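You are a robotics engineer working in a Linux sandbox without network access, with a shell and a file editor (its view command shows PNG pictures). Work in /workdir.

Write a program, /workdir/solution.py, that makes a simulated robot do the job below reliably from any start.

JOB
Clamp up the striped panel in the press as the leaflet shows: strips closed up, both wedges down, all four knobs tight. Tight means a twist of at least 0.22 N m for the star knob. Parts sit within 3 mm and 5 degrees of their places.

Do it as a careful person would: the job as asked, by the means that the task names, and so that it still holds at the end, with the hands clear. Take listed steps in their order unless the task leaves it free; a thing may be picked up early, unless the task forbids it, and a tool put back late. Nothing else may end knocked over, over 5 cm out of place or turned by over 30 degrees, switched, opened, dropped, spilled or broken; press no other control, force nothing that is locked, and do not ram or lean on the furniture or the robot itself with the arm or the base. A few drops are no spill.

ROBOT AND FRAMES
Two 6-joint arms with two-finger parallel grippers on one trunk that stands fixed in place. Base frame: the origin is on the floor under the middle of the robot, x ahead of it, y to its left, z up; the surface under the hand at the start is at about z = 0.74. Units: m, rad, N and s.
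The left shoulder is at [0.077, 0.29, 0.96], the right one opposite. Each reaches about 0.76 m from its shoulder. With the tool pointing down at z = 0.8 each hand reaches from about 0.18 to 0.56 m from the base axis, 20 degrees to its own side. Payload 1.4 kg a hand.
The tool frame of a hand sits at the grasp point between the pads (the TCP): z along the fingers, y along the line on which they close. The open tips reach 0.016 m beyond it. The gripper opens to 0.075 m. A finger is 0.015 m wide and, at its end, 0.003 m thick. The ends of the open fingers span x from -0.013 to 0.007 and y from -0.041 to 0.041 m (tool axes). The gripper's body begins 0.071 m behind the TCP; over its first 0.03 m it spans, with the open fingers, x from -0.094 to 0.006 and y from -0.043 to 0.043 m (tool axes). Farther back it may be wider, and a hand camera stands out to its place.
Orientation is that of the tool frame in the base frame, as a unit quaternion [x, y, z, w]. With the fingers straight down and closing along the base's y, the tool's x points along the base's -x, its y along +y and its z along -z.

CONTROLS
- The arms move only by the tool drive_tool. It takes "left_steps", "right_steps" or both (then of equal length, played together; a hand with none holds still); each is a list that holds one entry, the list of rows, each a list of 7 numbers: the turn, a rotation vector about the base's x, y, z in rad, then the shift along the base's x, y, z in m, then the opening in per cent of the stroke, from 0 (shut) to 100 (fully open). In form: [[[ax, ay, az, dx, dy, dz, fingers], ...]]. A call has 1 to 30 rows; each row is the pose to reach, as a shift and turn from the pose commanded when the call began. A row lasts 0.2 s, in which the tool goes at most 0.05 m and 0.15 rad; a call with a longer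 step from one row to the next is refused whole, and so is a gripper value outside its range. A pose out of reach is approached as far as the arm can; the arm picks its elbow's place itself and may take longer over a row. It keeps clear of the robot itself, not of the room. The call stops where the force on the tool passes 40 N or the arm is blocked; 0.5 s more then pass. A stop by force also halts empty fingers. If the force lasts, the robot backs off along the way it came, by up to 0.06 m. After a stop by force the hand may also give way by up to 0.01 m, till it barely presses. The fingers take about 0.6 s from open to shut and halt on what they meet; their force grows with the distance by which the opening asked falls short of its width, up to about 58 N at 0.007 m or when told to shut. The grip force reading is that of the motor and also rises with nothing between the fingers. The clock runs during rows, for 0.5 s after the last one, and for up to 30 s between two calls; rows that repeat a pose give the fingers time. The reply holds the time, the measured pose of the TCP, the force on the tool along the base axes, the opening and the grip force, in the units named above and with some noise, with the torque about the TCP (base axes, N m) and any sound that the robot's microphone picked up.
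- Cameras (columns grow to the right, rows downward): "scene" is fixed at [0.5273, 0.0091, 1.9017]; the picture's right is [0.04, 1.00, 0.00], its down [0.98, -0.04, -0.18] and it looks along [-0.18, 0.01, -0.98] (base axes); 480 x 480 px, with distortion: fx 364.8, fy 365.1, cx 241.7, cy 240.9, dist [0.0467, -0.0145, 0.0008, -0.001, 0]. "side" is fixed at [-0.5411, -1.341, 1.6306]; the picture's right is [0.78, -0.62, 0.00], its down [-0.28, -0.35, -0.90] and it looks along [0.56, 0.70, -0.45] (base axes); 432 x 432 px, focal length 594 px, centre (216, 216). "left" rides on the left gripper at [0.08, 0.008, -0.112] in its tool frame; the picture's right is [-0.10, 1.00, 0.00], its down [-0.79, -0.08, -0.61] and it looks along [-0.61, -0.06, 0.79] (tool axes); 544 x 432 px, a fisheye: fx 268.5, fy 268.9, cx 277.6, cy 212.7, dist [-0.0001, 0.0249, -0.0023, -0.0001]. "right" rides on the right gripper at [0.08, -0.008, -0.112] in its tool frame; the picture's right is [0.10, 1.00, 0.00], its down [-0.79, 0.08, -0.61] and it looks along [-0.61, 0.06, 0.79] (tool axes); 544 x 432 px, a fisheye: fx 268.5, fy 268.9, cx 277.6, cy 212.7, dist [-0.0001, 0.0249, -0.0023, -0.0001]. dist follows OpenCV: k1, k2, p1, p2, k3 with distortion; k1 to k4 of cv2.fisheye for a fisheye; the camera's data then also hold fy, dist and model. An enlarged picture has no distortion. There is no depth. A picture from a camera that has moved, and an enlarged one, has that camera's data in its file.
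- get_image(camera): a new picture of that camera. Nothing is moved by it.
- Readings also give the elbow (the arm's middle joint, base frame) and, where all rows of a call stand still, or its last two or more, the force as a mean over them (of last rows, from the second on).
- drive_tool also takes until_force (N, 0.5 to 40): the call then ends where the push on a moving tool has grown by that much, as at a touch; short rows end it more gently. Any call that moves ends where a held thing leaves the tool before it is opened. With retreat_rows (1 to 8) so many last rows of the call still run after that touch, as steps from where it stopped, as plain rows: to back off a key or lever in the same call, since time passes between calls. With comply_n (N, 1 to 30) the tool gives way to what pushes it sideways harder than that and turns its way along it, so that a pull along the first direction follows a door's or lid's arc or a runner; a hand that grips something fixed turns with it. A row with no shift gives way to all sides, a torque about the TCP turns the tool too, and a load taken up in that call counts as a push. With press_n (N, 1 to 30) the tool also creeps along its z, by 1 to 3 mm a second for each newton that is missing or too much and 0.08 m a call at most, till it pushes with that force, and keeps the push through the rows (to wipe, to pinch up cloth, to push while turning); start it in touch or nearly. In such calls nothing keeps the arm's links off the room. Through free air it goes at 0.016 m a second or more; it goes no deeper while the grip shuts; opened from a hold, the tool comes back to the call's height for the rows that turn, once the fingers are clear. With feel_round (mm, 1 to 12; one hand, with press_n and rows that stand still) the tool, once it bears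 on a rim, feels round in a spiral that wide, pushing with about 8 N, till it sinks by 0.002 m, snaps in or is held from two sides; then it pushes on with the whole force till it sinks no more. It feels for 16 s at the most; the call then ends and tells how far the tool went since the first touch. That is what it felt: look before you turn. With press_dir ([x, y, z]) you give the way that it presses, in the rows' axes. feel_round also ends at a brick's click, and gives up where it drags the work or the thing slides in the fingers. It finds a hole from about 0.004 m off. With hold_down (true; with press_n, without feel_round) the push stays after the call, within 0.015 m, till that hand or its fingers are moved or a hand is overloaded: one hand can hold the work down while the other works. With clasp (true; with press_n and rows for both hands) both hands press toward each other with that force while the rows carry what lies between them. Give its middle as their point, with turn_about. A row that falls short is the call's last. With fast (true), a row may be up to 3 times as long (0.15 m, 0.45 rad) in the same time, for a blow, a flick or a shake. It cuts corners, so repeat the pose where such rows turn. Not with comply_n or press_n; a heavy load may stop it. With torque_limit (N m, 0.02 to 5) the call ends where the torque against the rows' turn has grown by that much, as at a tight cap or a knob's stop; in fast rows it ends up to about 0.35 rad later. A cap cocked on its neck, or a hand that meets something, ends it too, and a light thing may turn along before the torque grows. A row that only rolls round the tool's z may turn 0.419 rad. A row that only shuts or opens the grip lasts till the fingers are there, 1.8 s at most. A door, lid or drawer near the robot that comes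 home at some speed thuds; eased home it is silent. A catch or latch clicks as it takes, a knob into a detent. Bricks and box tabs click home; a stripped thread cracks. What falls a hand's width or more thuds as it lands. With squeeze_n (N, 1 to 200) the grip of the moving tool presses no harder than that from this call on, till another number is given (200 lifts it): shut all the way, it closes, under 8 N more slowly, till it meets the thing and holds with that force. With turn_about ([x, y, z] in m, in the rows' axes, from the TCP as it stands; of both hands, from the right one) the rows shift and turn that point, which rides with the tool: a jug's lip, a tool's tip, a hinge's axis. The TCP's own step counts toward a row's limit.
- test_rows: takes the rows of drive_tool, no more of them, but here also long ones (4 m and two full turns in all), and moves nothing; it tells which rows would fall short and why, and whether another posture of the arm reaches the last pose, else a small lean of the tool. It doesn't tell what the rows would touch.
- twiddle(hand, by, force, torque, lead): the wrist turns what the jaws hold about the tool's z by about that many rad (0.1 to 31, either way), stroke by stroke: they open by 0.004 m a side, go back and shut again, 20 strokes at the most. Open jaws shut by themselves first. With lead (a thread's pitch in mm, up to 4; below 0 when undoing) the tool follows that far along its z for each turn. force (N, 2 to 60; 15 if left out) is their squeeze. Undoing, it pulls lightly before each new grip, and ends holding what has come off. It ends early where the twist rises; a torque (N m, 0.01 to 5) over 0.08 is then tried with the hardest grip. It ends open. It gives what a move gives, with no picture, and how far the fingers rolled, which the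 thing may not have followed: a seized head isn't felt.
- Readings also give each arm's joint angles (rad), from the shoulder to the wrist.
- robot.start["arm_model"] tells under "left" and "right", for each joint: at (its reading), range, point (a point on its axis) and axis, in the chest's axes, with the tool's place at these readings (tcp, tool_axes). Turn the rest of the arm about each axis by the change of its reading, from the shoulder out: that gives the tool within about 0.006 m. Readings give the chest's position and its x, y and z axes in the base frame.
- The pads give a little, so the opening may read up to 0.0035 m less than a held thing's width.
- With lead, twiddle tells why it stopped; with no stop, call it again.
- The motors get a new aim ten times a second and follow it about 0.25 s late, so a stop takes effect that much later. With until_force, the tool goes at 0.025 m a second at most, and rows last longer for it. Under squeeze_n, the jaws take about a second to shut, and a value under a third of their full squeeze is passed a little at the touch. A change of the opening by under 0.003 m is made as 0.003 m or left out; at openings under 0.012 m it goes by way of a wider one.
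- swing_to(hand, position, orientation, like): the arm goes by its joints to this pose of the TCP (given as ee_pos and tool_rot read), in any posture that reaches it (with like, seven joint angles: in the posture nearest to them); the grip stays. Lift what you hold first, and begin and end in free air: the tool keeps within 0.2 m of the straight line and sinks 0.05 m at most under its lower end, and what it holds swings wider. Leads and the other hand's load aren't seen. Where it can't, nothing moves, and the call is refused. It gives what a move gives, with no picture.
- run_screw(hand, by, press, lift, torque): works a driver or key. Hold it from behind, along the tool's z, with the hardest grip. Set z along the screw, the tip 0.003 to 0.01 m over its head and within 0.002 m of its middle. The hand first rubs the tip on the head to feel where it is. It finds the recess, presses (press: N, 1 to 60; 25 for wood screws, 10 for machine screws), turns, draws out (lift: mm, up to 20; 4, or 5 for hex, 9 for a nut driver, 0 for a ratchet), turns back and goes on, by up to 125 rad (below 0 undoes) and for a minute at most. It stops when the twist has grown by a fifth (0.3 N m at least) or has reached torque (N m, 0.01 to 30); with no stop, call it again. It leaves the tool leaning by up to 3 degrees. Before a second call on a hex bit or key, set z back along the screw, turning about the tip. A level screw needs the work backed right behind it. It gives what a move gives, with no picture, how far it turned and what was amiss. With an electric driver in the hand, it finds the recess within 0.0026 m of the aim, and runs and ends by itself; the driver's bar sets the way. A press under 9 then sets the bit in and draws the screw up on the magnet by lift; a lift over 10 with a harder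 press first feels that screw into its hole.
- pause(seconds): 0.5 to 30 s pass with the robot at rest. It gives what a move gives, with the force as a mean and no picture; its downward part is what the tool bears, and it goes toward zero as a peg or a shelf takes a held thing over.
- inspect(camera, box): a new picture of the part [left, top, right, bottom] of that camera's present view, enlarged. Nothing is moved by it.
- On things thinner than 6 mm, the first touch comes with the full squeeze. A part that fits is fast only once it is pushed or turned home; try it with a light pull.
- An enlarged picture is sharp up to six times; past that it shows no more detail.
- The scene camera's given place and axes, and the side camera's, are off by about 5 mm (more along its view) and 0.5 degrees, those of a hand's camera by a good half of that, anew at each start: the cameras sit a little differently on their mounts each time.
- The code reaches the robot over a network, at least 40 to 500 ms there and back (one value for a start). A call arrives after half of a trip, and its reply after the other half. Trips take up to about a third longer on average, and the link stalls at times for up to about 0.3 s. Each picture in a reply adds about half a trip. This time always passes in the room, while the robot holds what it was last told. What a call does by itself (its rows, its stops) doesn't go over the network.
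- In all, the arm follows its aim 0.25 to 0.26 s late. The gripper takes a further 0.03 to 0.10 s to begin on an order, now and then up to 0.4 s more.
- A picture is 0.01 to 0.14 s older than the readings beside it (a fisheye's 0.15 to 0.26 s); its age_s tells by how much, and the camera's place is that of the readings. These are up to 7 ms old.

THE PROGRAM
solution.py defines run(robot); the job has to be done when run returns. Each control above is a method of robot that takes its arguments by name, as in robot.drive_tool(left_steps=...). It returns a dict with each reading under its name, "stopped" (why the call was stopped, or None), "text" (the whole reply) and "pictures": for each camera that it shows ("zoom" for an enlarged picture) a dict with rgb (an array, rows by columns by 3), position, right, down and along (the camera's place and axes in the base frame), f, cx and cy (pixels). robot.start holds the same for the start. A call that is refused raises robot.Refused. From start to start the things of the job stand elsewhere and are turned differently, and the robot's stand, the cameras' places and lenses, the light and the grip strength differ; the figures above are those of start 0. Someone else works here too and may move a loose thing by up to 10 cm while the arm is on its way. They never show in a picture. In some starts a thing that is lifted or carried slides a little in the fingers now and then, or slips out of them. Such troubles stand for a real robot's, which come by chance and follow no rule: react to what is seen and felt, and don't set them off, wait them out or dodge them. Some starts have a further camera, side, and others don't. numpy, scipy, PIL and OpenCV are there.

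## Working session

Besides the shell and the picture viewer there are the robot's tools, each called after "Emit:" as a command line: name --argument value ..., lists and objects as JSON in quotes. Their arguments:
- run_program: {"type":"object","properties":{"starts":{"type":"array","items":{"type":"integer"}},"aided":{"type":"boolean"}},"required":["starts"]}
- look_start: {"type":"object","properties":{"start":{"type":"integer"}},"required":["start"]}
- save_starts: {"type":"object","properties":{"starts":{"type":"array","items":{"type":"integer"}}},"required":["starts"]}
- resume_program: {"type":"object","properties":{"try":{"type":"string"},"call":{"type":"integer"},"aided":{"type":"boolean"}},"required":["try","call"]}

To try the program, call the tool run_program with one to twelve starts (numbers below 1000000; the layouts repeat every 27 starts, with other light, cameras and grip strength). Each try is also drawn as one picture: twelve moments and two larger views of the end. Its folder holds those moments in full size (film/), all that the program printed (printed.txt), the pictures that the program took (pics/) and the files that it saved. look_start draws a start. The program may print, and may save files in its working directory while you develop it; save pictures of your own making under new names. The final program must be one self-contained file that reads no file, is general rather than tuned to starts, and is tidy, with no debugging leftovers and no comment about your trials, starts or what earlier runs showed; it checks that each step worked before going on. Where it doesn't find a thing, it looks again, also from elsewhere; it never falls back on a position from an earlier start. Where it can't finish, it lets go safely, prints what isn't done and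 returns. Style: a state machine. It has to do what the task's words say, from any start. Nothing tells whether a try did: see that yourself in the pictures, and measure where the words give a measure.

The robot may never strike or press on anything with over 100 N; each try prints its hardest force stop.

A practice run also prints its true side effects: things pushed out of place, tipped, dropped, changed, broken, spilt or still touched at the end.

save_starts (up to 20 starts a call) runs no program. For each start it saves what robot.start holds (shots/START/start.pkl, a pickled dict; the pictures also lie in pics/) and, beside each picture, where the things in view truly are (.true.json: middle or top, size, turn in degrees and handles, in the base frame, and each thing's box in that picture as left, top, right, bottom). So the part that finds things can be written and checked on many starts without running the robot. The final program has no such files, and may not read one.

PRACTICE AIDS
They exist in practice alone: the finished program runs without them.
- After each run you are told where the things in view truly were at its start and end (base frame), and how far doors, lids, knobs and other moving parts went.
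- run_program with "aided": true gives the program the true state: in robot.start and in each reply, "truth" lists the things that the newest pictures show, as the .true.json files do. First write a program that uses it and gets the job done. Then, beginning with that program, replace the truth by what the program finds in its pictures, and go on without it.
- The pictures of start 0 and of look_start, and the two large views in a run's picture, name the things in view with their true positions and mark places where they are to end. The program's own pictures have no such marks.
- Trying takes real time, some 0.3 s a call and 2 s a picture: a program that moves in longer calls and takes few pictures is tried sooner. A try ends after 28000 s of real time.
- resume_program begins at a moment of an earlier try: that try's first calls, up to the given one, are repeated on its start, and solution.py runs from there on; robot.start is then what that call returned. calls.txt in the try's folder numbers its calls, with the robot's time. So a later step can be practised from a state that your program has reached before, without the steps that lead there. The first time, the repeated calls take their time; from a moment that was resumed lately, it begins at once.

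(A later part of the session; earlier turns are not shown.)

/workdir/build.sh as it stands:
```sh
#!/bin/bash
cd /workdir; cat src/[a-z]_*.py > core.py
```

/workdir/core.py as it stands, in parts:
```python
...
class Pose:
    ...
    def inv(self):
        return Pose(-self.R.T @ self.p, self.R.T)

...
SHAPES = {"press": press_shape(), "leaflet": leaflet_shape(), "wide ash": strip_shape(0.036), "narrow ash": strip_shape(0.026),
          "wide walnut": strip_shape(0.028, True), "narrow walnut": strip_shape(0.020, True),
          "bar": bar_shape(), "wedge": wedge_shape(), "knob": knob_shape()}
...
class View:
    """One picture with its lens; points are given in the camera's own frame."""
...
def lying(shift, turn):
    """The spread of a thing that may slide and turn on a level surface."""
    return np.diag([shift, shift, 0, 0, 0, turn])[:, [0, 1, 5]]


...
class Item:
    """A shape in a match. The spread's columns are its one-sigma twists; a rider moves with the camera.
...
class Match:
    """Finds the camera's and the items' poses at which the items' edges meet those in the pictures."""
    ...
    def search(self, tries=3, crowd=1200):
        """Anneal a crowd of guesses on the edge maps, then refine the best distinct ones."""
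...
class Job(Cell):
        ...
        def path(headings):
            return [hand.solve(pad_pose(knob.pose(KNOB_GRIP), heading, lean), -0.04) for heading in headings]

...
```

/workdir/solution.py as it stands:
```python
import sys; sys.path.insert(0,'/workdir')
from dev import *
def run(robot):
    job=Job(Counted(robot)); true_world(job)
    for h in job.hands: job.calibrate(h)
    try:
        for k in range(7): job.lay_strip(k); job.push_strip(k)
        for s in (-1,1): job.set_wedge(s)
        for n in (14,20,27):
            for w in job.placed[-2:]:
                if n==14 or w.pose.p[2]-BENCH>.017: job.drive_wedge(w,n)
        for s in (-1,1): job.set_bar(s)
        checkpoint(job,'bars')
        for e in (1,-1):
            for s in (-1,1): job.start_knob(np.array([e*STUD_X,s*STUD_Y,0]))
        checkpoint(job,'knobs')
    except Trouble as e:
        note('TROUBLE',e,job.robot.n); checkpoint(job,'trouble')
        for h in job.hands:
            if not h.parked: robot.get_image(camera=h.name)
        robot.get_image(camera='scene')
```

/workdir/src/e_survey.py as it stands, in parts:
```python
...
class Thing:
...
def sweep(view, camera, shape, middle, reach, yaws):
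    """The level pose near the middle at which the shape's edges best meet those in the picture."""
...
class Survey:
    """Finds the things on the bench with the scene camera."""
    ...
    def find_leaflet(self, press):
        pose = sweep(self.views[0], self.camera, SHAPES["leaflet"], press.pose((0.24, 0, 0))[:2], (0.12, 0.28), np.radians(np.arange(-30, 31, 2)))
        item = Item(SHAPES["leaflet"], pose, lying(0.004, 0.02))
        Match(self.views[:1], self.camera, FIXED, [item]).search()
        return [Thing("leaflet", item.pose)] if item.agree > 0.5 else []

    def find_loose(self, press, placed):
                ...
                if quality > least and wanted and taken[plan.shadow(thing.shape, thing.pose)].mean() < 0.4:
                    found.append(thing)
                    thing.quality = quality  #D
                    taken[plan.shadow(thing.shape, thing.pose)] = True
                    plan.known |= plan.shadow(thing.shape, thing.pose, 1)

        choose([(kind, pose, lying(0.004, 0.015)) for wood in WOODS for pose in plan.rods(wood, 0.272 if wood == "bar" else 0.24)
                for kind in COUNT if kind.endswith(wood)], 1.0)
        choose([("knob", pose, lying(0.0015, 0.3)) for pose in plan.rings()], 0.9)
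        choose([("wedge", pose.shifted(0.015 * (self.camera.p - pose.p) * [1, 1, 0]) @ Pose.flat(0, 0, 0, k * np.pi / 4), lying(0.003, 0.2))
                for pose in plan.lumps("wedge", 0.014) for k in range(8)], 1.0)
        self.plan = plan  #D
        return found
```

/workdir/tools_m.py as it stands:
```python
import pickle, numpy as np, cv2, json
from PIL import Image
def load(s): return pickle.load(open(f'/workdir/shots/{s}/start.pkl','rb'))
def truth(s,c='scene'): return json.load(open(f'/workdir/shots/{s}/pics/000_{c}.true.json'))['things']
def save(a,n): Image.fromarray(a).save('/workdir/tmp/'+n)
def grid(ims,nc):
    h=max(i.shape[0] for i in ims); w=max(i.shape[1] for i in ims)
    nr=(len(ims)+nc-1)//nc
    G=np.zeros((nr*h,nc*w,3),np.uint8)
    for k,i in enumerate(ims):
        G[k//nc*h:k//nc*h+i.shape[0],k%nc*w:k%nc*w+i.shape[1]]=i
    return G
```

```bash
cd /workdir && sed -i 's/for pose in plan.rings()\], 0.9)/for pose in plan.rings()], 1.0)/' src/e_survey.py && ./build.sh && cat > tmp/s7.py <<'E'
import sys; sys.path.insert(0,'/workdir/tmp')
from s3 import *
out={}
for s in range(40):
    v=View(load(s)['pictures']['scene']); S=Survey(None); S.views=[v]
    P=sweep(v,v.given,SHAPES["press"],(0.5,0),(0.2,0.25),np.radians(np.arange(-15,16,3)))
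    it=Item(SHAPES['press'],P,lying(.004,.02)); m=Match([v],v.given,.012*np.eye(6)[:,2:3],[it]).search(); S.camera=m.camera
    L=S.find_leaflet(Thing('press',it.pose)); 
    if L: out[s]=it.pose.inv@L[0].pose
    print(s,round(it.agree,2),(np.round(out[s].p[:2]*1e3),round(np.degrees(out[s].yaw))) if L else None,end=' | ')
pickle.dump({s:(p.p,p.yaw) for s,p in out.items()},open('tmp/leaf.pkl','wb'))
E
python3 tmp/s7.py; python3 -c "
import sys; sys.path.insert(0,'/workdir')
from dev import *
m=load(0)['arm_model']['right']; print([j['range'] for j in (m['joints'] if 'joints' in m else m)])"
```

```text
0 0.94 (array([173.,  66.]), -4) | 1 0.74 (array([220.,  -2.]), 0) | 2 0.92 (array([243., -27.]), -2) | 3 0.94 (array([219.,  -2.]), 0) | 4 0.88 (array([174.,   0.]), -9) | 5 0.77 (array([201.,  24.]), -4) | 6 0.93 (array([217.,  42.]), 3) | 7 0.73 (array([216., -51.]), 6) | 8 0.87 (array([216., -89.]), 1) | 9 0.94 (array([245.,  49.]), 3) | 10 0.77 (array([214., -23.]), -5) | 11 0.75 (array([180.,  -1.]), -10) | 12 0.87 (array([219.,  -2.]), 0) | 13 0.88 (array([229.,  -9.]), 5) | 14 0.89 (array([238., -48.]), 2) | 15 0.81 (array([227.,  34.]), -1) | 16 0.91 (array([252.,  40.]), -1) | 17 0.88 (array([226.,  72.]), 6) | 18 0.74 (array([244.,  45.]), -2) | 19 0.92 (array([213.,  41.]), -2) | 20 0.81 (array([180.,  96.]), 2) | 21 0.65 (array([247.,  -9.]), 2) | 22 0.9 (array([221., -23.]), 3) | 23 0.88 (array([166.,  84.]), 2) | 24 0.73 (array([218.,   0.]), 0) | 25 0.81 (array([208., -29.]), -3) | 26 0.73 (array([238.,  35.]), -5) | 27 0.66 (array([172.,  70.]), -4) | 28 0.83 (array([219.,  -2.]), 0) | 29 0.78 (array([243., -27.]), -3) | 30 0.91 (array([219.,   2.]), 0) | 31 0.77 (array([175.,   4.]), -10) | 32 0.71 (array([201.,  27.]), -5) | 33 0.93 (array([216.,  40.]),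 3) | 34 0.64 (array([215., -47.]), 6) | 35 0.95 (array([216., -94.]), 2) | 36 0.73 (array([245.,  51.]), 3) | 37 0.7 (array([213., -19.]), -5) | 38 0.85 (array([178.,  -2.]), -9) | 39 0.91 (array([220.,  -2.]), 0) | Traceback (most recent call last):
  File "<string>", line 4, in <module>
    m=load(0)['arm_model']['right']; print([j['range'] for j in (m['joints'] if 'joints' in m else m)])
                                            ~^^^^^^^^^
TypeError: string indices must be integers, not 'str'
```

```bash
cd /workdir; ls; wc -l src/*.py dev.py solution.py; cat build.sh; cat src/a_base.py
```

```text
__pycache__
build.sh
core.py
dev.py
exp_hand.py
lib.py
nt.sh
pics
plot.py
runs
shots
solution.py
src
start0
tmp
tools_m.py
vis.py
  333 src/a_base.py
   63 src/b_kin.py
  169 src/c_fit.py
  224 src/d_hand.py
    7 src/e_dev.py
  212 src/e_survey.py
  261 src/f_cell.py
  198 src/h_job.py
   51 dev.py
   21 solution.py
 1539 total
#!/bin/bash
cd /workdir; cat src/[a-z]_*.py > core.py
import time

import cv2
import numpy as np
from scipy.spatial import ConvexHull
from scipy.spatial.transform import Rotation

cv2.setNumThreads(1)
np.set_printoptions(precision=2, suppress=True, linewidth=220)  #D
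def note(*a): print(*[round(float(x), 4) if isinstance(x, (float, np.floating)) else x for x in a], file=open("notes.txt", "a"))  #D

# ---------------------------------------------------------------- geometry

X, Y, Z = np.eye(3)
BENCH = 0.74


def rot(v):
    return cv2.Rodrigues(np.asarray(v, float))[0]


def rotvec(R):
    return Rotation.from_matrix(R).as_rotvec()


def wrap(a, period=2 * np.pi):
    return (a + period / 2) % period - period / 2


def skew(v):
    return np.array([[0, -v[2], v[1]], [v[2], 0, -v[0]], [-v[1], v[0], 0]])


def unit(v):
    return v / np.linalg.norm(v, axis=-1, keepdims=True)


class Pose:
    """A rigid placement; `a @ b` chains two, `a(points)` maps points."""

    def __init__(self, p=(0, 0, 0), R=np.eye(3)):
        self.p, self.R = np.array(p, float), np.array(R, float)

    @staticmethod
    def flat(x, y, z, yaw=0.0):
        return Pose((x, y, z), rot(Z * yaw))

    def __matmul__(self, other):
        return Pose(self.p + self.R @ other.p, self.R @ other.R)

    def __call__(self, points):
        return np.asarray(points, float) @ self.R.T + self.p

    @property
    def inv(self):
        return Pose(-self.R.T @ self.p, self.R.T)

    @property
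    def yaw(self):
        return np.arctan2(self.R[1, 0], self.R[0, 0])

    @property
    def tilt(self):
        return np.arccos(np.clip(self.R[2, 2], -1, 1))

    def shifted(self, d):
        return Pose(self.p + d, self.R)

    def nudged(self, twist, pivot=None):
        """Shift by twist[:3] and turn by twist[3:] about the pivot, in the outer frame's axes."""
        pivot = self.p if pivot is None else pivot
        M = rot(twist[3:])
        return Pose(pivot + M @ (self.p - pivot) + twist[:3], M @ self.R)

    @staticmethod
    def of(twist):
        return Pose(twist[:3], rot(twist[3:]))

    def twist_to(self, other):
        return np.r_[other.p - self.p, rotvec(other.R @ self.R.T)]


def tool_axes(heading, lean=0.0):
    """Jaws level and across the heading; the fingers lean from straight down toward the heading."""
    return rot(Z * heading) @ rot(-Y * lean) @ np.diag([-1.0, 1.0, -1.0])


# ---------------------------------------------------------------- shapes

BOX_EDGES = [(0, 1), (2, 3), (4, 5), (6, 7), (0, 2), (1, 3), (4, 6), (5, 7), (0, 4), (1, 5), (2, 6), (3, 7)]


def box(x0, x1, y0, y1, z0, z1):
    return np.array([[x, y, z] for x in (x0, x1) for y in (y0, y1) for z in (z0, z1)], float)


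def ring(x, y, z, r, n=16):
    a = np.arange(n) * 2 * np.pi / n
    return np.c_[x + r * np.cos(a), y + r * np.sin(a), np.full(n, z)]


def post(x, y, r, z0, z1):
    return np.r_[ring(x, y, z0, r, 10), ring(x, y, z1, r, 10)]


def faces(corners):
    """The planes (normal, offset) round the convex solid with these corners."""
    return np.unique(np.round(ConvexHull(corners).equations, 7), axis=0)


def depth_in(points, solid):
    """Positive inside the solid, negative outside."""
    return -(points @ solid[:, :3].T + solid[:, 3]).max(-1)


def line_samples(a, b, step):
    a, d = np.asarray(a, float), np.subtract(b, a)
    n = max(2, int(np.linalg.norm(d) / step))
    return a + np.outer((np.arange(n) + 0.5) / n, d), np.tile(unit(d), (n, 1))


def loop_samples(points):
    return points, unit(np.roll(points, -1, 0) - np.roll(points, 1, 0))


class Shape:
    """Convex solids, and points with tangents on the edges that a camera can see."""

    def __init__(self, boxes=(), curves=(), studs=(), solids=(), step=0.004):
        self.studs = studs
        self.solids = [faces(corners) for corners in boxes]
        parts = [self._real(*line_samples(c[a], c[b], step)) for c in boxes for a, b in BOX_EDGES] + list(curves)
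        self.P, self.T = (np.concatenate(x) for x in zip(*parts))
        others = [post(x, y, r * 0.97, z0, z1) for x, y, r, z0, z1 in studs] + list(solids)
        self.solids += [faces(corners) for corners in others]
        self.pieces = list(boxes) + others
        self.corners = np.concatenate(self.pieces)
        self.skin = np.r_[self.corners, self.P]
        self.low, self.high = self.corners.min(0), self.corners.max(0)
        self.middle = (self.low + self.high) / 2
        self.radius = np.linalg.norm(self.corners - self.middle, axis=1).max()

    def _real(self, P, T):
        """Drop edge points that lie inside the union of the boxes or on a flat part of its skin."""
        u = unit(np.cross(T, [0.36, 0.48, 0.8]))
        a = (np.arange(16) * np.pi / 8 + 0.1)[:, None, None]
        around = P + 3e-4 * (np.cos(a) * u + np.sin(a) * np.cross(T, u))
        filled = np.any([depth_in(around, s) > 0 for s in self.solids], 0).sum(0)
        keep = (np.abs(filled - 8) > 1) & (filled < 15)
        return P[keep], T[keep]

    def edges(self, eye):
        """The fixed edges and the outlines of the round studs as seen from the eye."""
        parts = [(self.P, self.T)]
        for x, y, r, z0, z1 in self.studs:
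            toward = np.arctan2(eye[1] - y, eye[0] - x)
            half = np.arccos(r / max(np.hypot(eye[0] - x, eye[1] - y), 1.01 * r))
            for a in (toward - half, toward + half):
                u, v = x + r * np.cos(a), y + r * np.sin(a)
                parts.append(line_samples((u, v, z0), (u, v, z1), 0.0025))
        return tuple(np.concatenate(x) for x in zip(*parts))

    def gap(self, points, beyond):
        """About how near the points come to this shape; anything over `beyond` is not told apart."""
        points = points[np.all((points > self.low - beyond) & (points < self.high + beyond), 1)]
        return min(beyond, *(-depth_in(points, s).max() for s in self.solids)) if len(points) else beyond

    def hides(self, points, eye):
        """Which of the points this shape covers from the eye (all in its own frame)."""
        D = eye - points
        along = np.clip(((self.middle - points) * D).sum(1) / (D * D).sum(1), 0, 1)
        near = np.flatnonzero(np.linalg.norm(points + along[:, None] * D - self.middle, axis=1) < self.radius)
        covered = np.zeros(len(points), bool)
        for solid in self.solids if len(near) else ():
            if depth_in(eye, solid) > 0:
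                continue
            height = points[near] @ solid[:, :3].T + solid[:, 3] + 1e-4
            slope = D[near] @ solid[:, :3].T
            slope[np.abs(slope) < 1e-12] = 1e-12
            t = -height / slope
            covered[near] |= np.where(slope < 0, t, 0).max(1).clip(0) < np.where(slope > 0, t, 1).min(1).clip(None, 1)
        return covered


def gap_between(shape, other, pose, beyond):
    """About how near another shape, at that pose in this one's frame, comes to it."""
    middle = pose(other.middle)
    if np.linalg.norm(middle - np.clip(middle, shape.low, shape.high)) > other.radius + beyond:
        return beyond
    return min(shape.gap(pose(other.skin), beyond), other.gap(pose.inv(shape.skin), beyond))


# The press's frame: origin on the bench amid the studs, x toward the fence.
RUNNER_TOP, PANEL_TOP, BAR_TOP, STUD_TOP = 0.032, 0.050, 0.070, 0.084
FENCE_X, RAIL_END_X, RAIL_Y = 0.1085, -0.084, 0.1212
STUD_X, STUD_Y, SLOT_Y = 0.1213, 0.0551, 0.1002
STRIP_HALF, STRIP_HEIGHT, TONGUE = 0.120, 0.018, 0.004


def press_shape():
    boxes = [box(-0.1362, 0.1360, -0.1422, 0.1422, 0, 0.012), box(FENCE_X, 0.1345, -0.1362, 0.1362, 0.012, 0.047)]
    curves, studs = [], []
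    for s in (-1, 1):
        block = box(-0.1343, -0.1030, s * 0.0821, s * 0.1182, 0.012, 0.0472)
        block[[5, 7], 0] = -0.1085
        boxes += [block,
                  box(RAIL_END_X, FENCE_X, s * RAIL_Y, s * 0.1362, 0.012, 0.041),
                  box(-0.1103, FENCE_X, s * STUD_Y - 0.013, s * STUD_Y + 0.013, 0.012, RUNNER_TOP),
                  box(-0.1343, -0.1103, s * STUD_Y - 0.013, s * STUD_Y + 0.013, 0.012, 0.047)]
        for e in (-1, 1):
            studs.append((e * STUD_X, s * STUD_Y, 0.004, 0.047, STUD_TOP - 0.001))
            curves += [loop_samples(ring(e * STUD_X, s * STUD_Y, STUD_TOP, 0.003, 8)),
                       loop_samples(ring(e * 0.0902, s * 0.0221, 0.01201, 0.0038, 8))]
    return Shape(boxes, curves, studs)


def strip_shape(width, tongues=False):
    """Along x, standing on z = 0; the width is that of the top face."""
    boxes = [box(-STRIP_HALF, STRIP_HALF, -width / 2, width / 2, 0, STRIP_HEIGHT)]
    if tongues:
        boxes.append(box(-STRIP_HALF, STRIP_HALF, -width / 2 - TONGUE, width / 2 + TONGUE, 0.006, 0.012))
    return Shape(boxes)


def bar_shape():
    holes = [loop_samples(ring(e * STUD_X, 0, 0.02001, 0.005, 14)) for e in (-1, 1)]
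    return Shape([box(-0.136, 0.136, -0.013, 0.013, 0, 0.020)], holes)


def wedge_shape():
    """The upright face looks along +x, the sloping one along -x."""
    body = box(-0.0135, 0.0135, -0.015, 0.015, 0, 0.045)
    body[[0, 2], 0] = -0.0065
    return Shape([body], step=0.002)


def knob_shape():
    """A lobe points along x."""
    a = np.arange(42) * np.pi / 21
    r = 0.0175 + 0.0013 * np.cos(6 * a)
    stars = [np.c_[r * np.cos(a), r * np.sin(a), np.full(len(a), z)] for z in (0.0105, 0.0203)]
    rings = [ring(0, 0, 0.02201, r, n) for r, n in ((0.0161, 30), (0.00624, 24), (0.0043, 20))]
    return Shape(curves=[loop_samples(c) for c in stars + rings],
                 solids=[post(0, 0, 0.0165, 0.0105, 0.0219), post(0, 0, 0.010, 0, 0.0105)])


def leaflet_shape():
    """The sheet's foot lies along y; it leans back toward +x on its stand."""
    sheet = np.array([[0, -0.209, 0.004], [0, 0.209, 0.004], [0.15, 0.209, 0.268], [0.15, -0.209, 0.268]])
    return Shape(curves=[line_samples(a, b, 0.006) for a, b in zip(sheet, np.roll(sheet, 1, 0))],
                 solids=[np.r_[sheet, box(0, 0.193, -0.209, 0.209, 0, 0.001)]])


SHAPES = {"press": press_shape(), "leaflet": leaflet_shape(), "wide ash": strip_shape(0.036), "narrow ash": strip_shape(0.026),
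          "wide walnut": strip_shape(0.028, True), "narrow walnut": strip_shape(0.020, True),
          "bar": bar_shape(), "wedge": wedge_shape(), "knob": knob_shape()}


# ---------------------------------------------------------------- pictures

class View:
    """One picture with its lens; points are given in the camera's own frame."""

    def __init__(self, picture):
        u, _, v = np.linalg.svd(np.array([picture["right"], picture["down"], picture["along"]], float).T)
        self.given = Pose(picture["position"], u @ v)
        self.rgb = np.asarray(picture["rgb"])
        self.focal = np.array([picture["f"], picture.get("fy", picture["f"])], float)
        self.centre = np.array([picture["cx"], picture["cy"]], float)
        self.dist = np.array(picture.get("dist", np.zeros(5)), float)
        self.fisheye = picture.get("model") == "fisheye"
        self.size = np.array(self.rgb.shape[1::-1])
        self._smooth = self._maps = None

    def pixels(self, C):
        k, xy = self.dist, C[..., :2]
        if self.fisheye:
            r = np.linalg.norm(xy, axis=-1)
            t = np.arctan2(r, C[..., 2])
            s = t * t
            n = xy * (t * (1 + s * (k[0] + s * (k[1] + s * (k[2] + s * k[3])))) / np.maximum(r, 1e-9))[..., None]
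        else:
            n = xy / np.maximum(C[..., 2:], 1e-4)
            s = np.minimum((n * n).sum(-1, keepdims=True), 2)
            n = n * (1 + s * (k[0] + s * (k[1] + s * k[4])) + 2 * (n @ k[[3, 2]])[..., None]) + s * k[[3, 2]]
        return n * self.focal + self.centre

    def shows(self, C, margin=4):
        uv = self.pixels(C)
        inside = (C[..., 2] > 0.01) & np.all((uv > margin) & (uv < self.size - 1 - margin), -1)
        return inside & (np.linalg.norm(uv - self.centre, axis=-1) < 1.1 * self.focal[0]) if self.fisheye else inside

    def gradient(self, C):
        """Pixels per metre of a point's motion: N x 2 x 3."""
        uv = self.pixels(C)
        return np.stack([(self.pixels(C + 1e-5 * e) - uv) / 1e-5 for e in (X, Y, Z)], -1)

    @property
    def smooth(self):
        if self._smooth is None:
            self._smooth = cv2.GaussianBlur(np.sqrt(self.rgb.astype(np.float32) + 8) * 16, (0, 0), 0.7)
        return self._smooth

    @property
    def edge_maps(self):
        """For each of eight normal directions, the distance to the nearest edge that has it."""
        if self._maps is None:
            image = cv2.GaussianBlur(self.smooth, (0, 0), 0.8)
            gx, gy = cv2.Sobel(image, -1, 1, 0), cv2.Sobel(image, -1, 0, 1)
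            size = np.hypot(gx, gy)
            best = size.argmax(2)[..., None]
            gx, gy = (np.take_along_axis(g, best, 2)[..., 0] for g in (gx, gy))
            low = max(12.0, 3.0 * np.percentile(size.max(2), 30))
            edge = cv2.Canny(gx.astype(np.int16), gy.astype(np.int16), low, 1.8 * low, L2gradient=True) > 0
            direction = np.arctan2(gy, gx) * 8 / np.pi
            self._maps = np.stack([cv2.distanceTransform(
                np.uint8(~(edge & (np.abs(wrap(direction - k, 8)) < 1.1))), cv2.DIST_L2, 3) for k in range(8)])
        return self._maps

    def edge_peaks(self, uv, normal, reach, keep=3):
        """Offsets and strengths of the clearest colour steps along each normal."""
        s = np.arange(-reach - 1.5, reach + 1.51, 0.5)
        along = np.c_[-normal[:, 1], normal[:, 0]]
        profile = 0
        for side in (-1.5, 0, 1.5):
            g = ((uv + side * along)[:, None] + s[:, None] * normal[:, None]).astype(np.float32)
            profile = profile + cv2.remap(self.smooth, g[..., 0], g[..., 1], cv2.INTER_CUBIC, borderMode=cv2.BORDER_REPLICATE)
        step = np.linalg.norm(profile[:, 2:] - profile[:, :-2], axis=2) / 5.2
        a, b, c = step[:, :-2], step[:, 1:-1], step[:, 2:]
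        strength = np.where((b > a) & (b >= c) & (b > 2.5), b, 0)
        offset = s[2:-2] + np.clip(0.25 * (a - c) / np.minimum(a - 2 * b + c, -1e-6), -0.5, 0.5)
        order = np.argsort(-strength, 1)[:, :keep]
        return np.take_along_axis(offset, order, 1), np.take_along_axis(strength, order, 1)
```

```bash
cd /workdir; cat src/b_kin.py src/c_fit.py
```

```text
# ---------------------------------------------------------------- kinematics

SIDE = {"left": 1, "right": -1}
SHOULDER_X, SHOULDER_Y, SHOULDER_Z, SHOULDER_OUT = 0.06, 0.30, 0.96, 0.02
UPPER_ARM, FOREARM, WRIST, HAND = 0.264, np.array([0.245, 0, 0.06]), 0.074, np.array([0.1664, 0, -0.044])
FLANGE_TO_TOOL = np.array([[0, 0, 1.0], [0, 1, 0], [-1, 0, 0]])
JOINT_LOW = np.array([-2.4, -1.4, 0.42, -1.48, 0.10, -2.0])
JOINT_HIGH = np.array([2.4, 2.0, 2.9, 1.48, 3.04, 2.0])


def shoulder(side):
    return np.array([SHOULDER_X, side * SHOULDER_Y, SHOULDER_Z])


def chain(side, q):
    """The tool's pose, and a point on and the axis of each of the six joints."""
    R1 = rot(-side * q[0] * Z)
    R2 = R1 @ rot(q[1] * Y)
    R3 = R2 @ rot((q[2] - np.pi / 2) * Y)
    R4 = R3 @ rot(q[3] * Y)
    R5 = R4 @ rot(side * (q[4] - np.pi / 2) * Z)
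    R6 = R5 @ rot(-side * q[5] * X)
    points = np.cumsum([shoulder(side), R1[:, 0] * SHOULDER_OUT, R2[:, 2] * UPPER_ARM, R3 @ FOREARM, R4[:, 0] * WRIST, 0 * X], 0)
    axes = np.array([-side * Z, R1[:, 1], R1[:, 1], R1[:, 1], side * R4[:, 2], -side * R5[:, 0]])
    return Pose(points[5] + R6 @ HAND, R6 @ FLANGE_TO_TOOL), points, axes


def forward(side, q):
    return chain(side, q)[0]


def jacobian(side, q):
    tool, points, axes = chain(side, q)
    return np.r_[np.cross(axes, tool.p - points).T, axes.T]


def inverse(side, tool):
    """The joint angles for a tool pose, elbow up, or None if the arm is too short."""
    flange = tool.R @ FLANGE_TO_TOOL.T
    wrist = tool.p - flange @ HAND - shoulder(side)
    swing = np.arctan2(wrist[1], wrist[0])
    R1 = rot(swing * Z)
    pointing = R1.T @ flange[:, 0]
    pitch, sway = np.arctan2(-pointing[2], pointing[0]), np.arcsin(np.clip(pointing[1], -1, 1))
    out = np.hypot(wrist[0], wrist[1]) - SHOULDER_OUT - WRIST * np.cos(pitch)
    up = wrist[2] + WRIST * np.sin(pitch)
    forearm = np.linalg.norm(FOREARM)
    cosine = (out * out + up * up - UPPER_ARM ** 2 - forearm ** 2) / (2 * UPPER_ARM * forearm)
    if abs(cosine) > 1:
        return None
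    bend = np.arccos(cosine)
    q2 = np.arctan2(out, up) - np.arctan2(forearm * np.sin(bend), UPPER_ARM + forearm * cosine)
    q3 = bend + np.arctan2(FOREARM[2], FOREARM[0])
    roll = (R1 @ rot(pitch * Y) @ rot(sway * Z)).T @ flange
    return np.array([-side * swing, q2, q3, pitch - q2 - q3 + np.pi / 2, np.pi / 2 + side * sway,
                     -side * np.arctan2(roll[2, 1], roll[1, 1])])


def joint_room(q):
    """How far the posture is from the nearest joint limit; negative beyond it."""
    return -1.0 if q is None else min((q - JOINT_LOW).min(), (JOINT_HIGH - q).min())


# ---------------------------------------------------------------- matching shapes to pictures

FIXED = np.zeros((6, 0))
RANDOM = np.random.default_rng(1)


def lying(shift, turn):
    """The spread of a thing that may slide and turn on a level surface."""
    return np.diag([shift, shift, 0, 0, 0, turn])[:, [0, 1, 5]]


def loose(shift, turn):
    return np.diag(np.r_[np.broadcast_to(shift, 3), np.broadcast_to(turn, 3)])


class Item:
    """A shape in a match. The spread's columns are its one-sigma twists; a rider moves with the camera.

    A match tells how much of its edges is in view (seen), which share of that meets an edge in the
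    picture (agree), and that share for the edges that fix its least certain motion (firm).
    """

    def __init__(self, shape, pose, spread=FIXED, rides=False, measured=True, outline=False):
        self.shape, self.start, self.pose, self.spread = shape, pose, pose, spread
        self.rides, self.measured, self.outline = rides, measured, outline
        self.seen, self.agree, self.firm = 0, 0.0, 0.0


class Match:
    """Finds the camera's and the items' poses at which the items' edges meet those in the pictures."""

    def __init__(self, views, camera, spread, items):
        self.views, self.start, self.camera, self.spread, self.items = views, camera, camera, spread, items
        ends = np.cumsum([spread.shape[1]] + [item.spread.shape[1] for item in items])
        self.own = slice(0, ends[0])
        for item, a, b in zip(items, ends, ends[1:]):
            item.own = slice(a, b)
        self.z = np.zeros(ends[-1])
        self.cov = np.eye(ends[-1])
        self.score = self.agree = 0.0
        self._place(self.z)
        self._sample()

    def _place(self, z):
        self.z = z
        self.camera = self.start.nudged(self.spread @ z[self.own])
        for item in self.items:
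            item.pose = item.start.nudged(item.spread @ z[item.own])
            item.frame = self.start if item.rides else self.camera
            item.local = item.frame.inv @ item.pose

    def _sample(self):
        """Choose the edge points that are in view, each in the sharpest picture that shows it."""
        self.groups = []
        eyes = [item.local.inv for item in self.items]
        for item, eye in zip(self.items, eyes):
            if not item.measured:
                continue
            P, T = item.shape.edges(eye.p)
            C = item.local(P)
            which = np.full(len(P), -1)
            for k, view in sorted(enumerate(self.views), key=lambda e: e[1].focal[0]):
                which[view.shows(C)] = k
            keep = np.flatnonzero(which >= 0)
            for other, inward in zip(self.items, eyes):
                if len(keep) and not item.outline:
                    keep = keep[~other.shape.hides(inward(C[keep]), inward.p)]
            for k, view in enumerate(self.views):
                mine = keep[which[keep] == k]
                if len(mine):
                    length = np.linalg.norm(view.pixels(item.local(P[mine] + 1e-3 * T[mine])) - view.pixels(C[mine]), axis=1)
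                    self.groups.append((item, view, P[mine], T[mine], np.clip(length * 1.5, 0, 1)))

    def _project(self):
        """For each picture: the points' pixels, normals, weights, items and their motion per variable."""
        out = {}
        for item, view, P, T, weight in self.groups:
            C = item.local(P)
            uv, G = view.pixels(C), view.gradient(C)
            tangent = unit(np.einsum("nij,nj->ni", G, T @ item.local.R.T) + 1e-9)
            G = G @ item.frame.R.T
            J = np.zeros((len(P), 2, len(self.z)))
            lever = P @ item.pose.R.T
            J[..., item.own] = np.concatenate([G, np.cross(lever[:, None], G)], 2) @ item.spread
            if not item.rides:
                lever = lever + item.pose.p - self.camera.p
                J[..., self.own] = -np.concatenate([G, np.cross(lever[:, None], G)], 2) @ self.spread
            owner = np.full(len(P), self.items.index(item))
            out.setdefault(view, []).append((uv, np.c_[-tangent[:, 1], tangent[:, 0]], weight, owner, J))
        return [(view, *(np.concatenate(x) for x in zip(*parts))) for view, parts in out.items()]

    def search(self, tries=3, crowd=1200):
        """Anneal a crowd of guesses on the edge maps, then refine the best distinct ones."""
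        total = sum(len(group[2]) for group in self.groups)
        if total < 12:
            return self.refine()
        parts = []
        for view, uv, normal, weight, _, J in self._project():
            pick = RANDOM.random(len(uv)) < weight * 350 / total
            facing = np.round(np.arctan2(normal[pick, 1], normal[pick, 0]) * 8 / np.pi).astype(int) % 8
            parts.append((view, np.float32(uv[pick]), facing, np.float32(J[pick])))
        motion = np.concatenate([J.reshape(-1, len(self.z)) for *_, J in parts])
        _, size, axes = np.linalg.svd(motion / np.sqrt(max(len(motion), 1) / 2), full_matrices=False)
        axes, size = axes[size > 1.0], size[size > 1.0]
        if not len(size):
            return self.refine()
        parts = [(view, uv, facing, J @ np.float32(axes.T)) for view, uv, facing, J in parts]

        def cost(guesses, blur):
            misses = []
            for view, uv, facing, J in parts:
                at = (uv[..., None] + J @ np.float32(guesses.T) + 0.5).astype(np.int32)
                x, y = np.clip(at[:, 0], 0, view.size[0] - 1), np.clip(at[:, 1], 0, view.size[1] - 1)
                misses.append(np.minimum(view.edge_maps[facing[:, None], y, x] / blur, 1))
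            return np.concatenate(misses).mean(0) + 0.004 * (guesses ** 2).sum(1)

        guesses = RANDOM.normal(size=(2 * crowd, len(size))) * 1.2
        guesses[0] = 0
        for blur in np.geomspace(np.clip(size[0] * 0.6, 3, 14), 2.5, 6):
            best = guesses[np.argsort(cost(guesses, blur))[:crowd // 12]]
            step = np.minimum(blur * 0.45 / size, 0.6)
            guesses = np.r_[best, np.repeat(best, 11, 0) + RANDOM.normal(size=(11 * len(best), len(size))) * step]
        guesses = guesses[np.argsort(cost(guesses, 2.5))]
        results = []
        for _ in range(tries):
            if len(guesses):
                self._place(guesses[0] @ axes)
                self.refine((5, 3, 2))
                results.append((self.score, self.z))
                guesses = guesses[np.linalg.norm((guesses - guesses[0]) * size, axis=1) > 4]
        self._place(max(results, key=lambda r: r[0])[1])
        return self.refine((3, 2, 2))

    def refine(self, reaches=(5, 3, 2, 2)):
        """Robust least squares on the colour steps found across the edges."""
        self._sample()
        for item in self.items:
            item.seen, item.agree, item.firm = 0, 0.0, 0.0
        if not self.groups:
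            return self
        for reach in reaches:
            rows = [(np.einsum("ni,nik->nk", normal, J), weight, owner, *view.edge_peaks(uv, normal, reach))
                    for view, uv, normal, weight, owner, J in self._project()]
            A, weight, owner, offset, strength = (np.concatenate(x) for x in zip(*rows))
            trust = np.minimum(strength / 10, 1) * (strength / np.maximum(strength[:, :1], 1e-6)) ** 0.5
            step = np.zeros(len(self.z))
            for width in np.geomspace(reach / 2, max(reach / 5, 0.5), 4):
                miss = offset - (A @ step)[:, None]
                pull = trust / (1 + (miss / width) ** 2) ** 2
                nearest = pull.argmax(1)[:, None]
                w = np.take_along_axis(pull, nearest, 1)[:, 0] * weight / max(width, 1.2) ** 2
                information = (A.T * w) @ A + np.eye(len(step))
                step = np.linalg.solve(information, A.T @ (w * np.take_along_axis(offset, nearest, 1)[:, 0]) - self.z)
            self._place(self.z + step)
        hit = ((np.abs(offset - (A @ step)[:, None]) < 1.0) & (strength > 3)).any(1) * weight
        for k, item in enumerate(self.items):
            item.seen = weight[owner == k].sum()
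            item.agree = hit[owner == k].sum() / max(item.seen, 1)
            mine = A[owner == k, item.own]
            if mine.size:
                whole = (mine.T * weight[owner == k]) @ mine
                whole += 1e-4 * np.diag(whole.diagonal()) + 1e-3 * np.eye(len(whole))
                item.firm = np.linalg.eigvals(np.linalg.solve(whole, (mine.T * hit[owner == k]) @ mine)).real.min()
        self.cov = np.linalg.inv(information)
        self.agree = hit.sum() / max(weight.sum(), 1)
        self.score = self.agree - 0.002 * self.z @ self.z
        return self
```

```bash
cd /workdir; cat src/d_hand.py src/e_dev.py
```

```text
# ---------------------------------------------------------------- one arm

STROKE = 0.075
MOUNT = {"left": Pose((0.08, 0.008, -0.1117), rot([-0.4961, -0.5473, 1.6017])),
         "right": Pose((0.08, -0.008, -0.1113), rot([-0.5330, -0.4837, 1.4156]))}
PLAY = np.array([3.2, 1.0, 0.2, 0.6, 1.4, 1.0]) * 1e-3
FRICTION = np.array([4.5, 15.5, 9.0, 9.5, 9.7, 7.7]) * 1e-3
STIFFNESS = np.array([80.0, 80.0, 80.0, 10.0, 10.0, 10.0])
FLEX = np.array([0, 0.83, 0.12, 6.9, 7.8, 0]) * 1e-3
# What the readings leave out: joint offsets, the base's and the tip's twist, a passing twist, the wrist's flex.
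ERROR_MEAN = np.r_[0, 3, 3, 22, 0, 0, 6, 0, -2, 0, -15, 0, np.zeros(13)] * 1e-3
PASSING = np.r_[[0.5] * 3, [1.7] * 3] * 1e-3
ERROR_SPREAD = np.r_[np.r_[5, 7, 4, 35, 16, 30, 12, 9, 5, 6, 8, 9, 2.5, 2.5, 2.5, 6, 6, 6] * 1e-3, PASSING, 2.5e-3]

FINGER_OUTLINES = np.array([[[3.8, 0.1, 15.2], [-4.4, 0, 15.0], [-6.7, 0, 14.4], [-19.0, 0, 0.2], [-31.0, 0.7, -13.4]],
                            [[3.8, 0.1, 15.2], [6.5, 1.5, 12.4], [6.4, 2.9, 5.2], [6.7, 6.4, -15.4], [8.8, 11.2, -29.7]]]) * 1e-3
FINGER_SECTIONS = np.array([[-6, 5, 2, 16], [-13, 7, 3, 8], [-33, 7, 6.5, -15], [-80, 10, 26, -68]]) * 1e-3
TRUNK = Shape([box(-0.1, 0.165, -0.436, 0.436, 0.795, 0.857)],
              solids=[post(SHOULDER_X, s * SHOULDER_Y, 0.06, 0.857, 1.0) for s in (-1, 1)], step=0.01)
# The room that the robot itself keeps free round a hand, whatever its opening.
BULK = Shape([box(-0.095, 0.010, -0.062, 0.062, -0.085, -0.042)], step=0.01, solids=[
    np.r_[box(-0.013, 0.007, -0.047, 0.047, 0.015, 0.016), box(-0.06, 0.01, -0.062, 0.062, -0.043, -0.042)],
    box(-0.085, -0.005, -0.045, 0.045, -0.21, -0.085), box(0.06, 0.103, -0.022, 0.022, -0.133, -0.1)])
_HANDS = {}


class Trouble(Exception):
    """A step did not go as planned."""


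def hand_shape(width):
    """The gripper and its camera in the tool's frame, with the fingers' outlines as edges."""
    key = round(width, 4)
    if key not in _HANDS:
        solids = [box(-0.094, 0.010, -0.045, 0.045, -0.105, -0.066), box(-0.085, -0.005, -0.04, 0.04, -0.21, -0.105),
                  MOUNT["left"](box(-0.013, 0.013, -0.013, 0.013, -0.026, -0.001)) * [1, 1.7, 1] - [0, 0.0136, 0]]
        curves = []
        for s in (-1, 1):
            sections = [[[x, s * (key / 2 + y), z] for x in (x0, x1) for y in (0, thick)] for x0, x1, thick, z in FINGER_SECTIONS]
            solids += [np.array(sections[0] + sections[1] + sections[2]), np.array(sections[2] + sections[3])]
            for outline in (FINGER_OUTLINES + [0, key / 2, 0]) * [1, s, 1]:
                curves += [line_samples(a, b, 0.001) for a, b in zip(outline, outline[1:])]
        _HANDS[key] = shape = Shape(curves=curves, solids=solids)
        shape.skin = np.r_[shape.corners, shape.P[::5]]
    return _HANDS[key]


def gravity_torque(side, q):
    tool, points, axes = chain(side, q)
    centres = np.r_[(points[1:4] + points[2:5]) / 2, tool([[-0.044, 0, -0.09]])]
    carried = np.array([11.8, 9.8, 4.4, 9.8]) * (np.arange(6)[:, None] <= [1, 2, 3, 5])
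    lever = carried @ centres - carried.sum(1)[:, None] * points
    return axes[:, 1] * lever[:, 0] - axes[:, 0] * lever[:, 1]


class Hand:
    """Moves one arm by its joints, and learns from its camera where the readings are wrong."""

    def __init__(self, robot, name):
        self.robot, self.name, self.side = robot, name, SIDE[name]
        self.mount = MOUNT[name]
        self.errors, self.cov = ERROR_MEAN.copy(), np.diag(ERROR_SPREAD ** 2)
        self.lead = np.array([-FRICTION, FRICTION]) + [0, -0.0007, -0.0023, 0.0009, 0, 0]
        self.q = np.delete(robot.start[name + "_joint angles"], 2)
        self._read(robot.start)
        self.aim, self.looked_at = self.motors.copy(), self.q
        self.opening, self.held, self.grasp, self.parked = STROKE, None, None, False

    def _read(self, reply):
        q = np.delete(reply[self.name + "_joint angles"], 2)
        told = Pose(reply[self.name + "_ee_pos"], Rotation.from_quat(reply[self.name + "_tool_rot"]).as_matrix())
        weight = np.r_[[5e3] * 3, [1e3] * 3]
        self.motors = q + np.linalg.lstsq(np.r_[jacobian(self.side, q) * weight[:, None], np.eye(6) * 2e3],
                                          np.r_[forward(self.side, q).twist_to(told) * weight, np.zeros(6)], rcond=None)[0]
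        self.q = np.clip(self.q, self.motors - PLAY, self.motors + PLAY)
        self.width = reply[self.name + "_grip_width"]
        self.force, self.moment = np.array(reply[self.name + "_ft_force"]), np.array(reply[self.name + "_moment"])

    # ---- where the tool truly is

    def _model(self, errors):
        base = Pose().nudged(errors[6:12], shoulder(self.side))
        return base, Pose.of(errors[12:18] + errors[18:24]), FLEX + np.eye(6)[3] * errors[24]

    def tool_at(self, q, errors=None):
        errors = self.errors if errors is None else errors
        base, tip, flex = self._model(errors)
        return base @ forward(self.side, q + errors[:6] + flex * gravity_torque(self.side, q)) @ tip

    @property
    def tool(self):
        return self.tool_at(self.q)

    def solve(self, pose, room=0.0):
        """The joint readings that bring the tool to this pose, or None."""
        base, tip, flex = self._model(self.errors)
        q = inverse(self.side, base.inv @ pose @ tip.inv)
        if q is not None:
            q = q - self.errors[:6]
            q = q - flex * gravity_torque(self.side, q)
        return q if joint_room(q) >= room else None

    def trunk_gap(self, q, held=None, grasp=None):
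        """How near the hand, and what it holds, come to the robot's own trunk."""
        told = forward(self.side, q)
        bodies = [(BULK, told)] + ([(held.shape, told @ grasp)] if held else [])
        return min(gap_between(TRUNK, shape, pose, 0.02) for shape, pose in bodies)

    def picture(self, zoom=None):
        if zoom is None:
            return View(self.robot.get_image(camera=self.name)["pictures"][self.name])
        return View(self.robot.inspect(camera=self.name, box=zoom)["pictures"]["zoom"])

    def camera_spread(self):
        """The camera's expected pose and the twists by which the errors may move it."""
        keep = np.exp(-np.linalg.norm(self.q - self.looked_at) / 0.4 - 0.1)
        fade = np.r_[np.ones(18), [keep] * 6, 1]
        self.errors, self.looked_at = self.errors * fade, self.q
        self.cov = self.cov * np.outer(fade, fade) + np.diag(np.r_[np.zeros(18), (1 - keep ** 2) * PASSING ** 2, 0])
        camera = self.tool @ self.mount
        return camera, np.array([camera.twist_to(self.tool_at(self.q, self.errors + 0.01 * e) @ self.mount) / 0.01
                                 for e in np.linalg.cholesky(self.cov).T]).T

    def learn(self, match):
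        root, own = np.linalg.cholesky(self.cov), match.own
        n = len(root)
        self.errors = self.errors + root @ match.z[own][:n]
        self.cov = root @ (match.cov[own, own][:n, :n] + 1e-4 * np.eye(n)) @ root.T

    def find_fingers(self):
        """Measure the camera's place on its mount from the fingers' outlines."""
        fingers = Item(hand_shape(self.width), Pose(), outline=True)
        match = Match([self.picture([180, 130, 376, 286])], MOUNT[self.name], loose(0.0025, 0.004), [fingers]).search(4, 2400)
        if fingers.agree > 0.6:
            self.mount = match.camera
        return fingers.agree > 0.6

    # ---- moving

    def park(self):
        if not self.parked:
            self.anchor(Pose((0.17, 0.42 * self.side, 1.0), tool_axes(0.85 * self.side)))
            self.parked = True

    def anchor(self, told):
        """Swing to a pose of the readings, which also makes the commanded pose known again."""
        turn, aim = Rotation.from_matrix(told.R).as_quat(), inverse(self.side, told)
        try:
            self._read(self.robot.swing_to(hand=self.name, position=told.p.tolist(), orientation=turn.tolist(),
                                           like=np.insert(aim, 2, 0).tolist()))
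        except self.robot.Refused as refusal:
            raise Trouble(f"the {self.name} arm cannot swing: {refusal}")
        self.aim = aim

    def _drive(self, aims, **options):
        """Command these joint angles, one a row, with more rows wherever a step is too long."""
        poses = [forward(self.side, self.aim)]
        for a, b in zip([self.aim] + aims, aims):
            step = poses[-1].twist_to(forward(self.side, b))
            n = int(max(np.linalg.norm(step[:3]) / 0.043, np.linalg.norm(step[3:]) / 0.13)) + 1
            poses += [forward(self.side, a + (b - a) * (k + 1) / n) for k in range(n)]
        fingers = float(np.clip(100 * self.opening / STROKE, 0, 100))
        self.aim, self.parked = aims[-1], False
        for first in range(0, len(poses) - 1, 30):
            rows = [np.roll(poses[first].twist_to(pose), 3).tolist() + [fingers] for pose in poses[first + 1:first + 31]]
            reply = self.robot.drive_tool(**{self.name + "_steps": [rows]}, **options)
            self._read(reply)
            if reply["stopped"]:
                self.aim = self.motors.copy()
                raise Trouble(f"the {self.name} arm stopped: {reply['stopped']}")
            if "out of reach" in reply["text"]:
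                self.aim = self.motors.copy()
                self.anchor(forward(self.side, self.motors))
                raise Trouble(f"the {self.name} arm fell short")

    def _give(self, q, force):
        """How far the joints' aims must lie ahead for the tool to exert this force and moment."""
        force = np.array(force, float)
        if self.held:
            tool, weight = forward(self.side, q), self.held.weight * Z
            force += np.r_[weight, np.cross(tool.R @ self.grasp(self.held.shape.middle), weight)]
        return jacobian(self.side, q).T @ force / STIFFNESS

    def can_push(self, pose, force):
        q = self.solve(pose)
        if q is None:
            return False
        aim = q + self._give(q, force)
        return joint_room(aim) > -0.02 and self.trunk_gap(aim) > 0.005

    def follow(self, path, force=np.zeros(6), ramp=None, learn=0.25, **options):
        """Run through joint angles, leading each joint by its play and friction, and end exerting the force."""
        last, motors, aims = self.q, self.motors, []
        lead = np.clip(self.aim - motors - self._give(last, np.zeros(6)), *self.lead)
        for k, q in enumerate(path):
            moves = np.abs(q - last) > 4e-4
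            ahead = np.where(moves, q + PLAY * np.sign(q - last), motors)
            lead = np.clip(lead + 5 * (ahead - motors), *self.lead)
            last, motors = np.where(moves, q, last), ahead
            aims.append(motors + lead + self._give(q, force * min((k + 1) / (ramp or len(path)), 1)))
        self._drive(aims, **options)
        note("move", self.name, len(path), "dq", (self.q - path[-1]) * 1e3, "dp", (self.tool.p - self.tool_at(path[-1]).p) * 1e3, "F", self.force, self.moment, "w", self.width)  #D
        self.lead -= learn * np.clip(self.motors - motors, -0.01, 0.01) * (self.lead == lead)

    def line(self, start, poses, step, turn=0.08):
        """Joint angles along straight lines through the poses, or None if any is out of reach."""
        path = []
        for a, b in zip([start] + list(poses), poses):
            twist = a.twist_to(b)
            n = int(max(np.linalg.norm(twist[:3]) / step, np.linalg.norm(twist[3:]) / turn)) + 1
            path += [self.solve(a.nudged(twist * (k + 1) / n), -0.04) for k in range(n)]
        return None if any(q is None for q in path) else path

    def move(self, *poses, step=0.008, **options):
        path = self.line(self.tool, poses, step)
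        if path is None:
            raise Trouble(f"the {self.name} arm cannot reach")
        self.follow(path, **options)

    def set_opening(self, width):
        self.opening = min(width, STROKE)
        self._drive([self.aim])
class DEV:  #D
    n = 0  #D
    @staticmethod  #D
    def show(m):  #D
        import dev  #D
        DEV.n += 1; note("  pic", DEV.n)  #D
        cv2.imwrite(f"m{DEV.n:03d}.jpg", dev.grid([dev.draw(m, k) for k in range(len(m.views))], len(m.views))[..., ::-1], [1, 88])  #D
```

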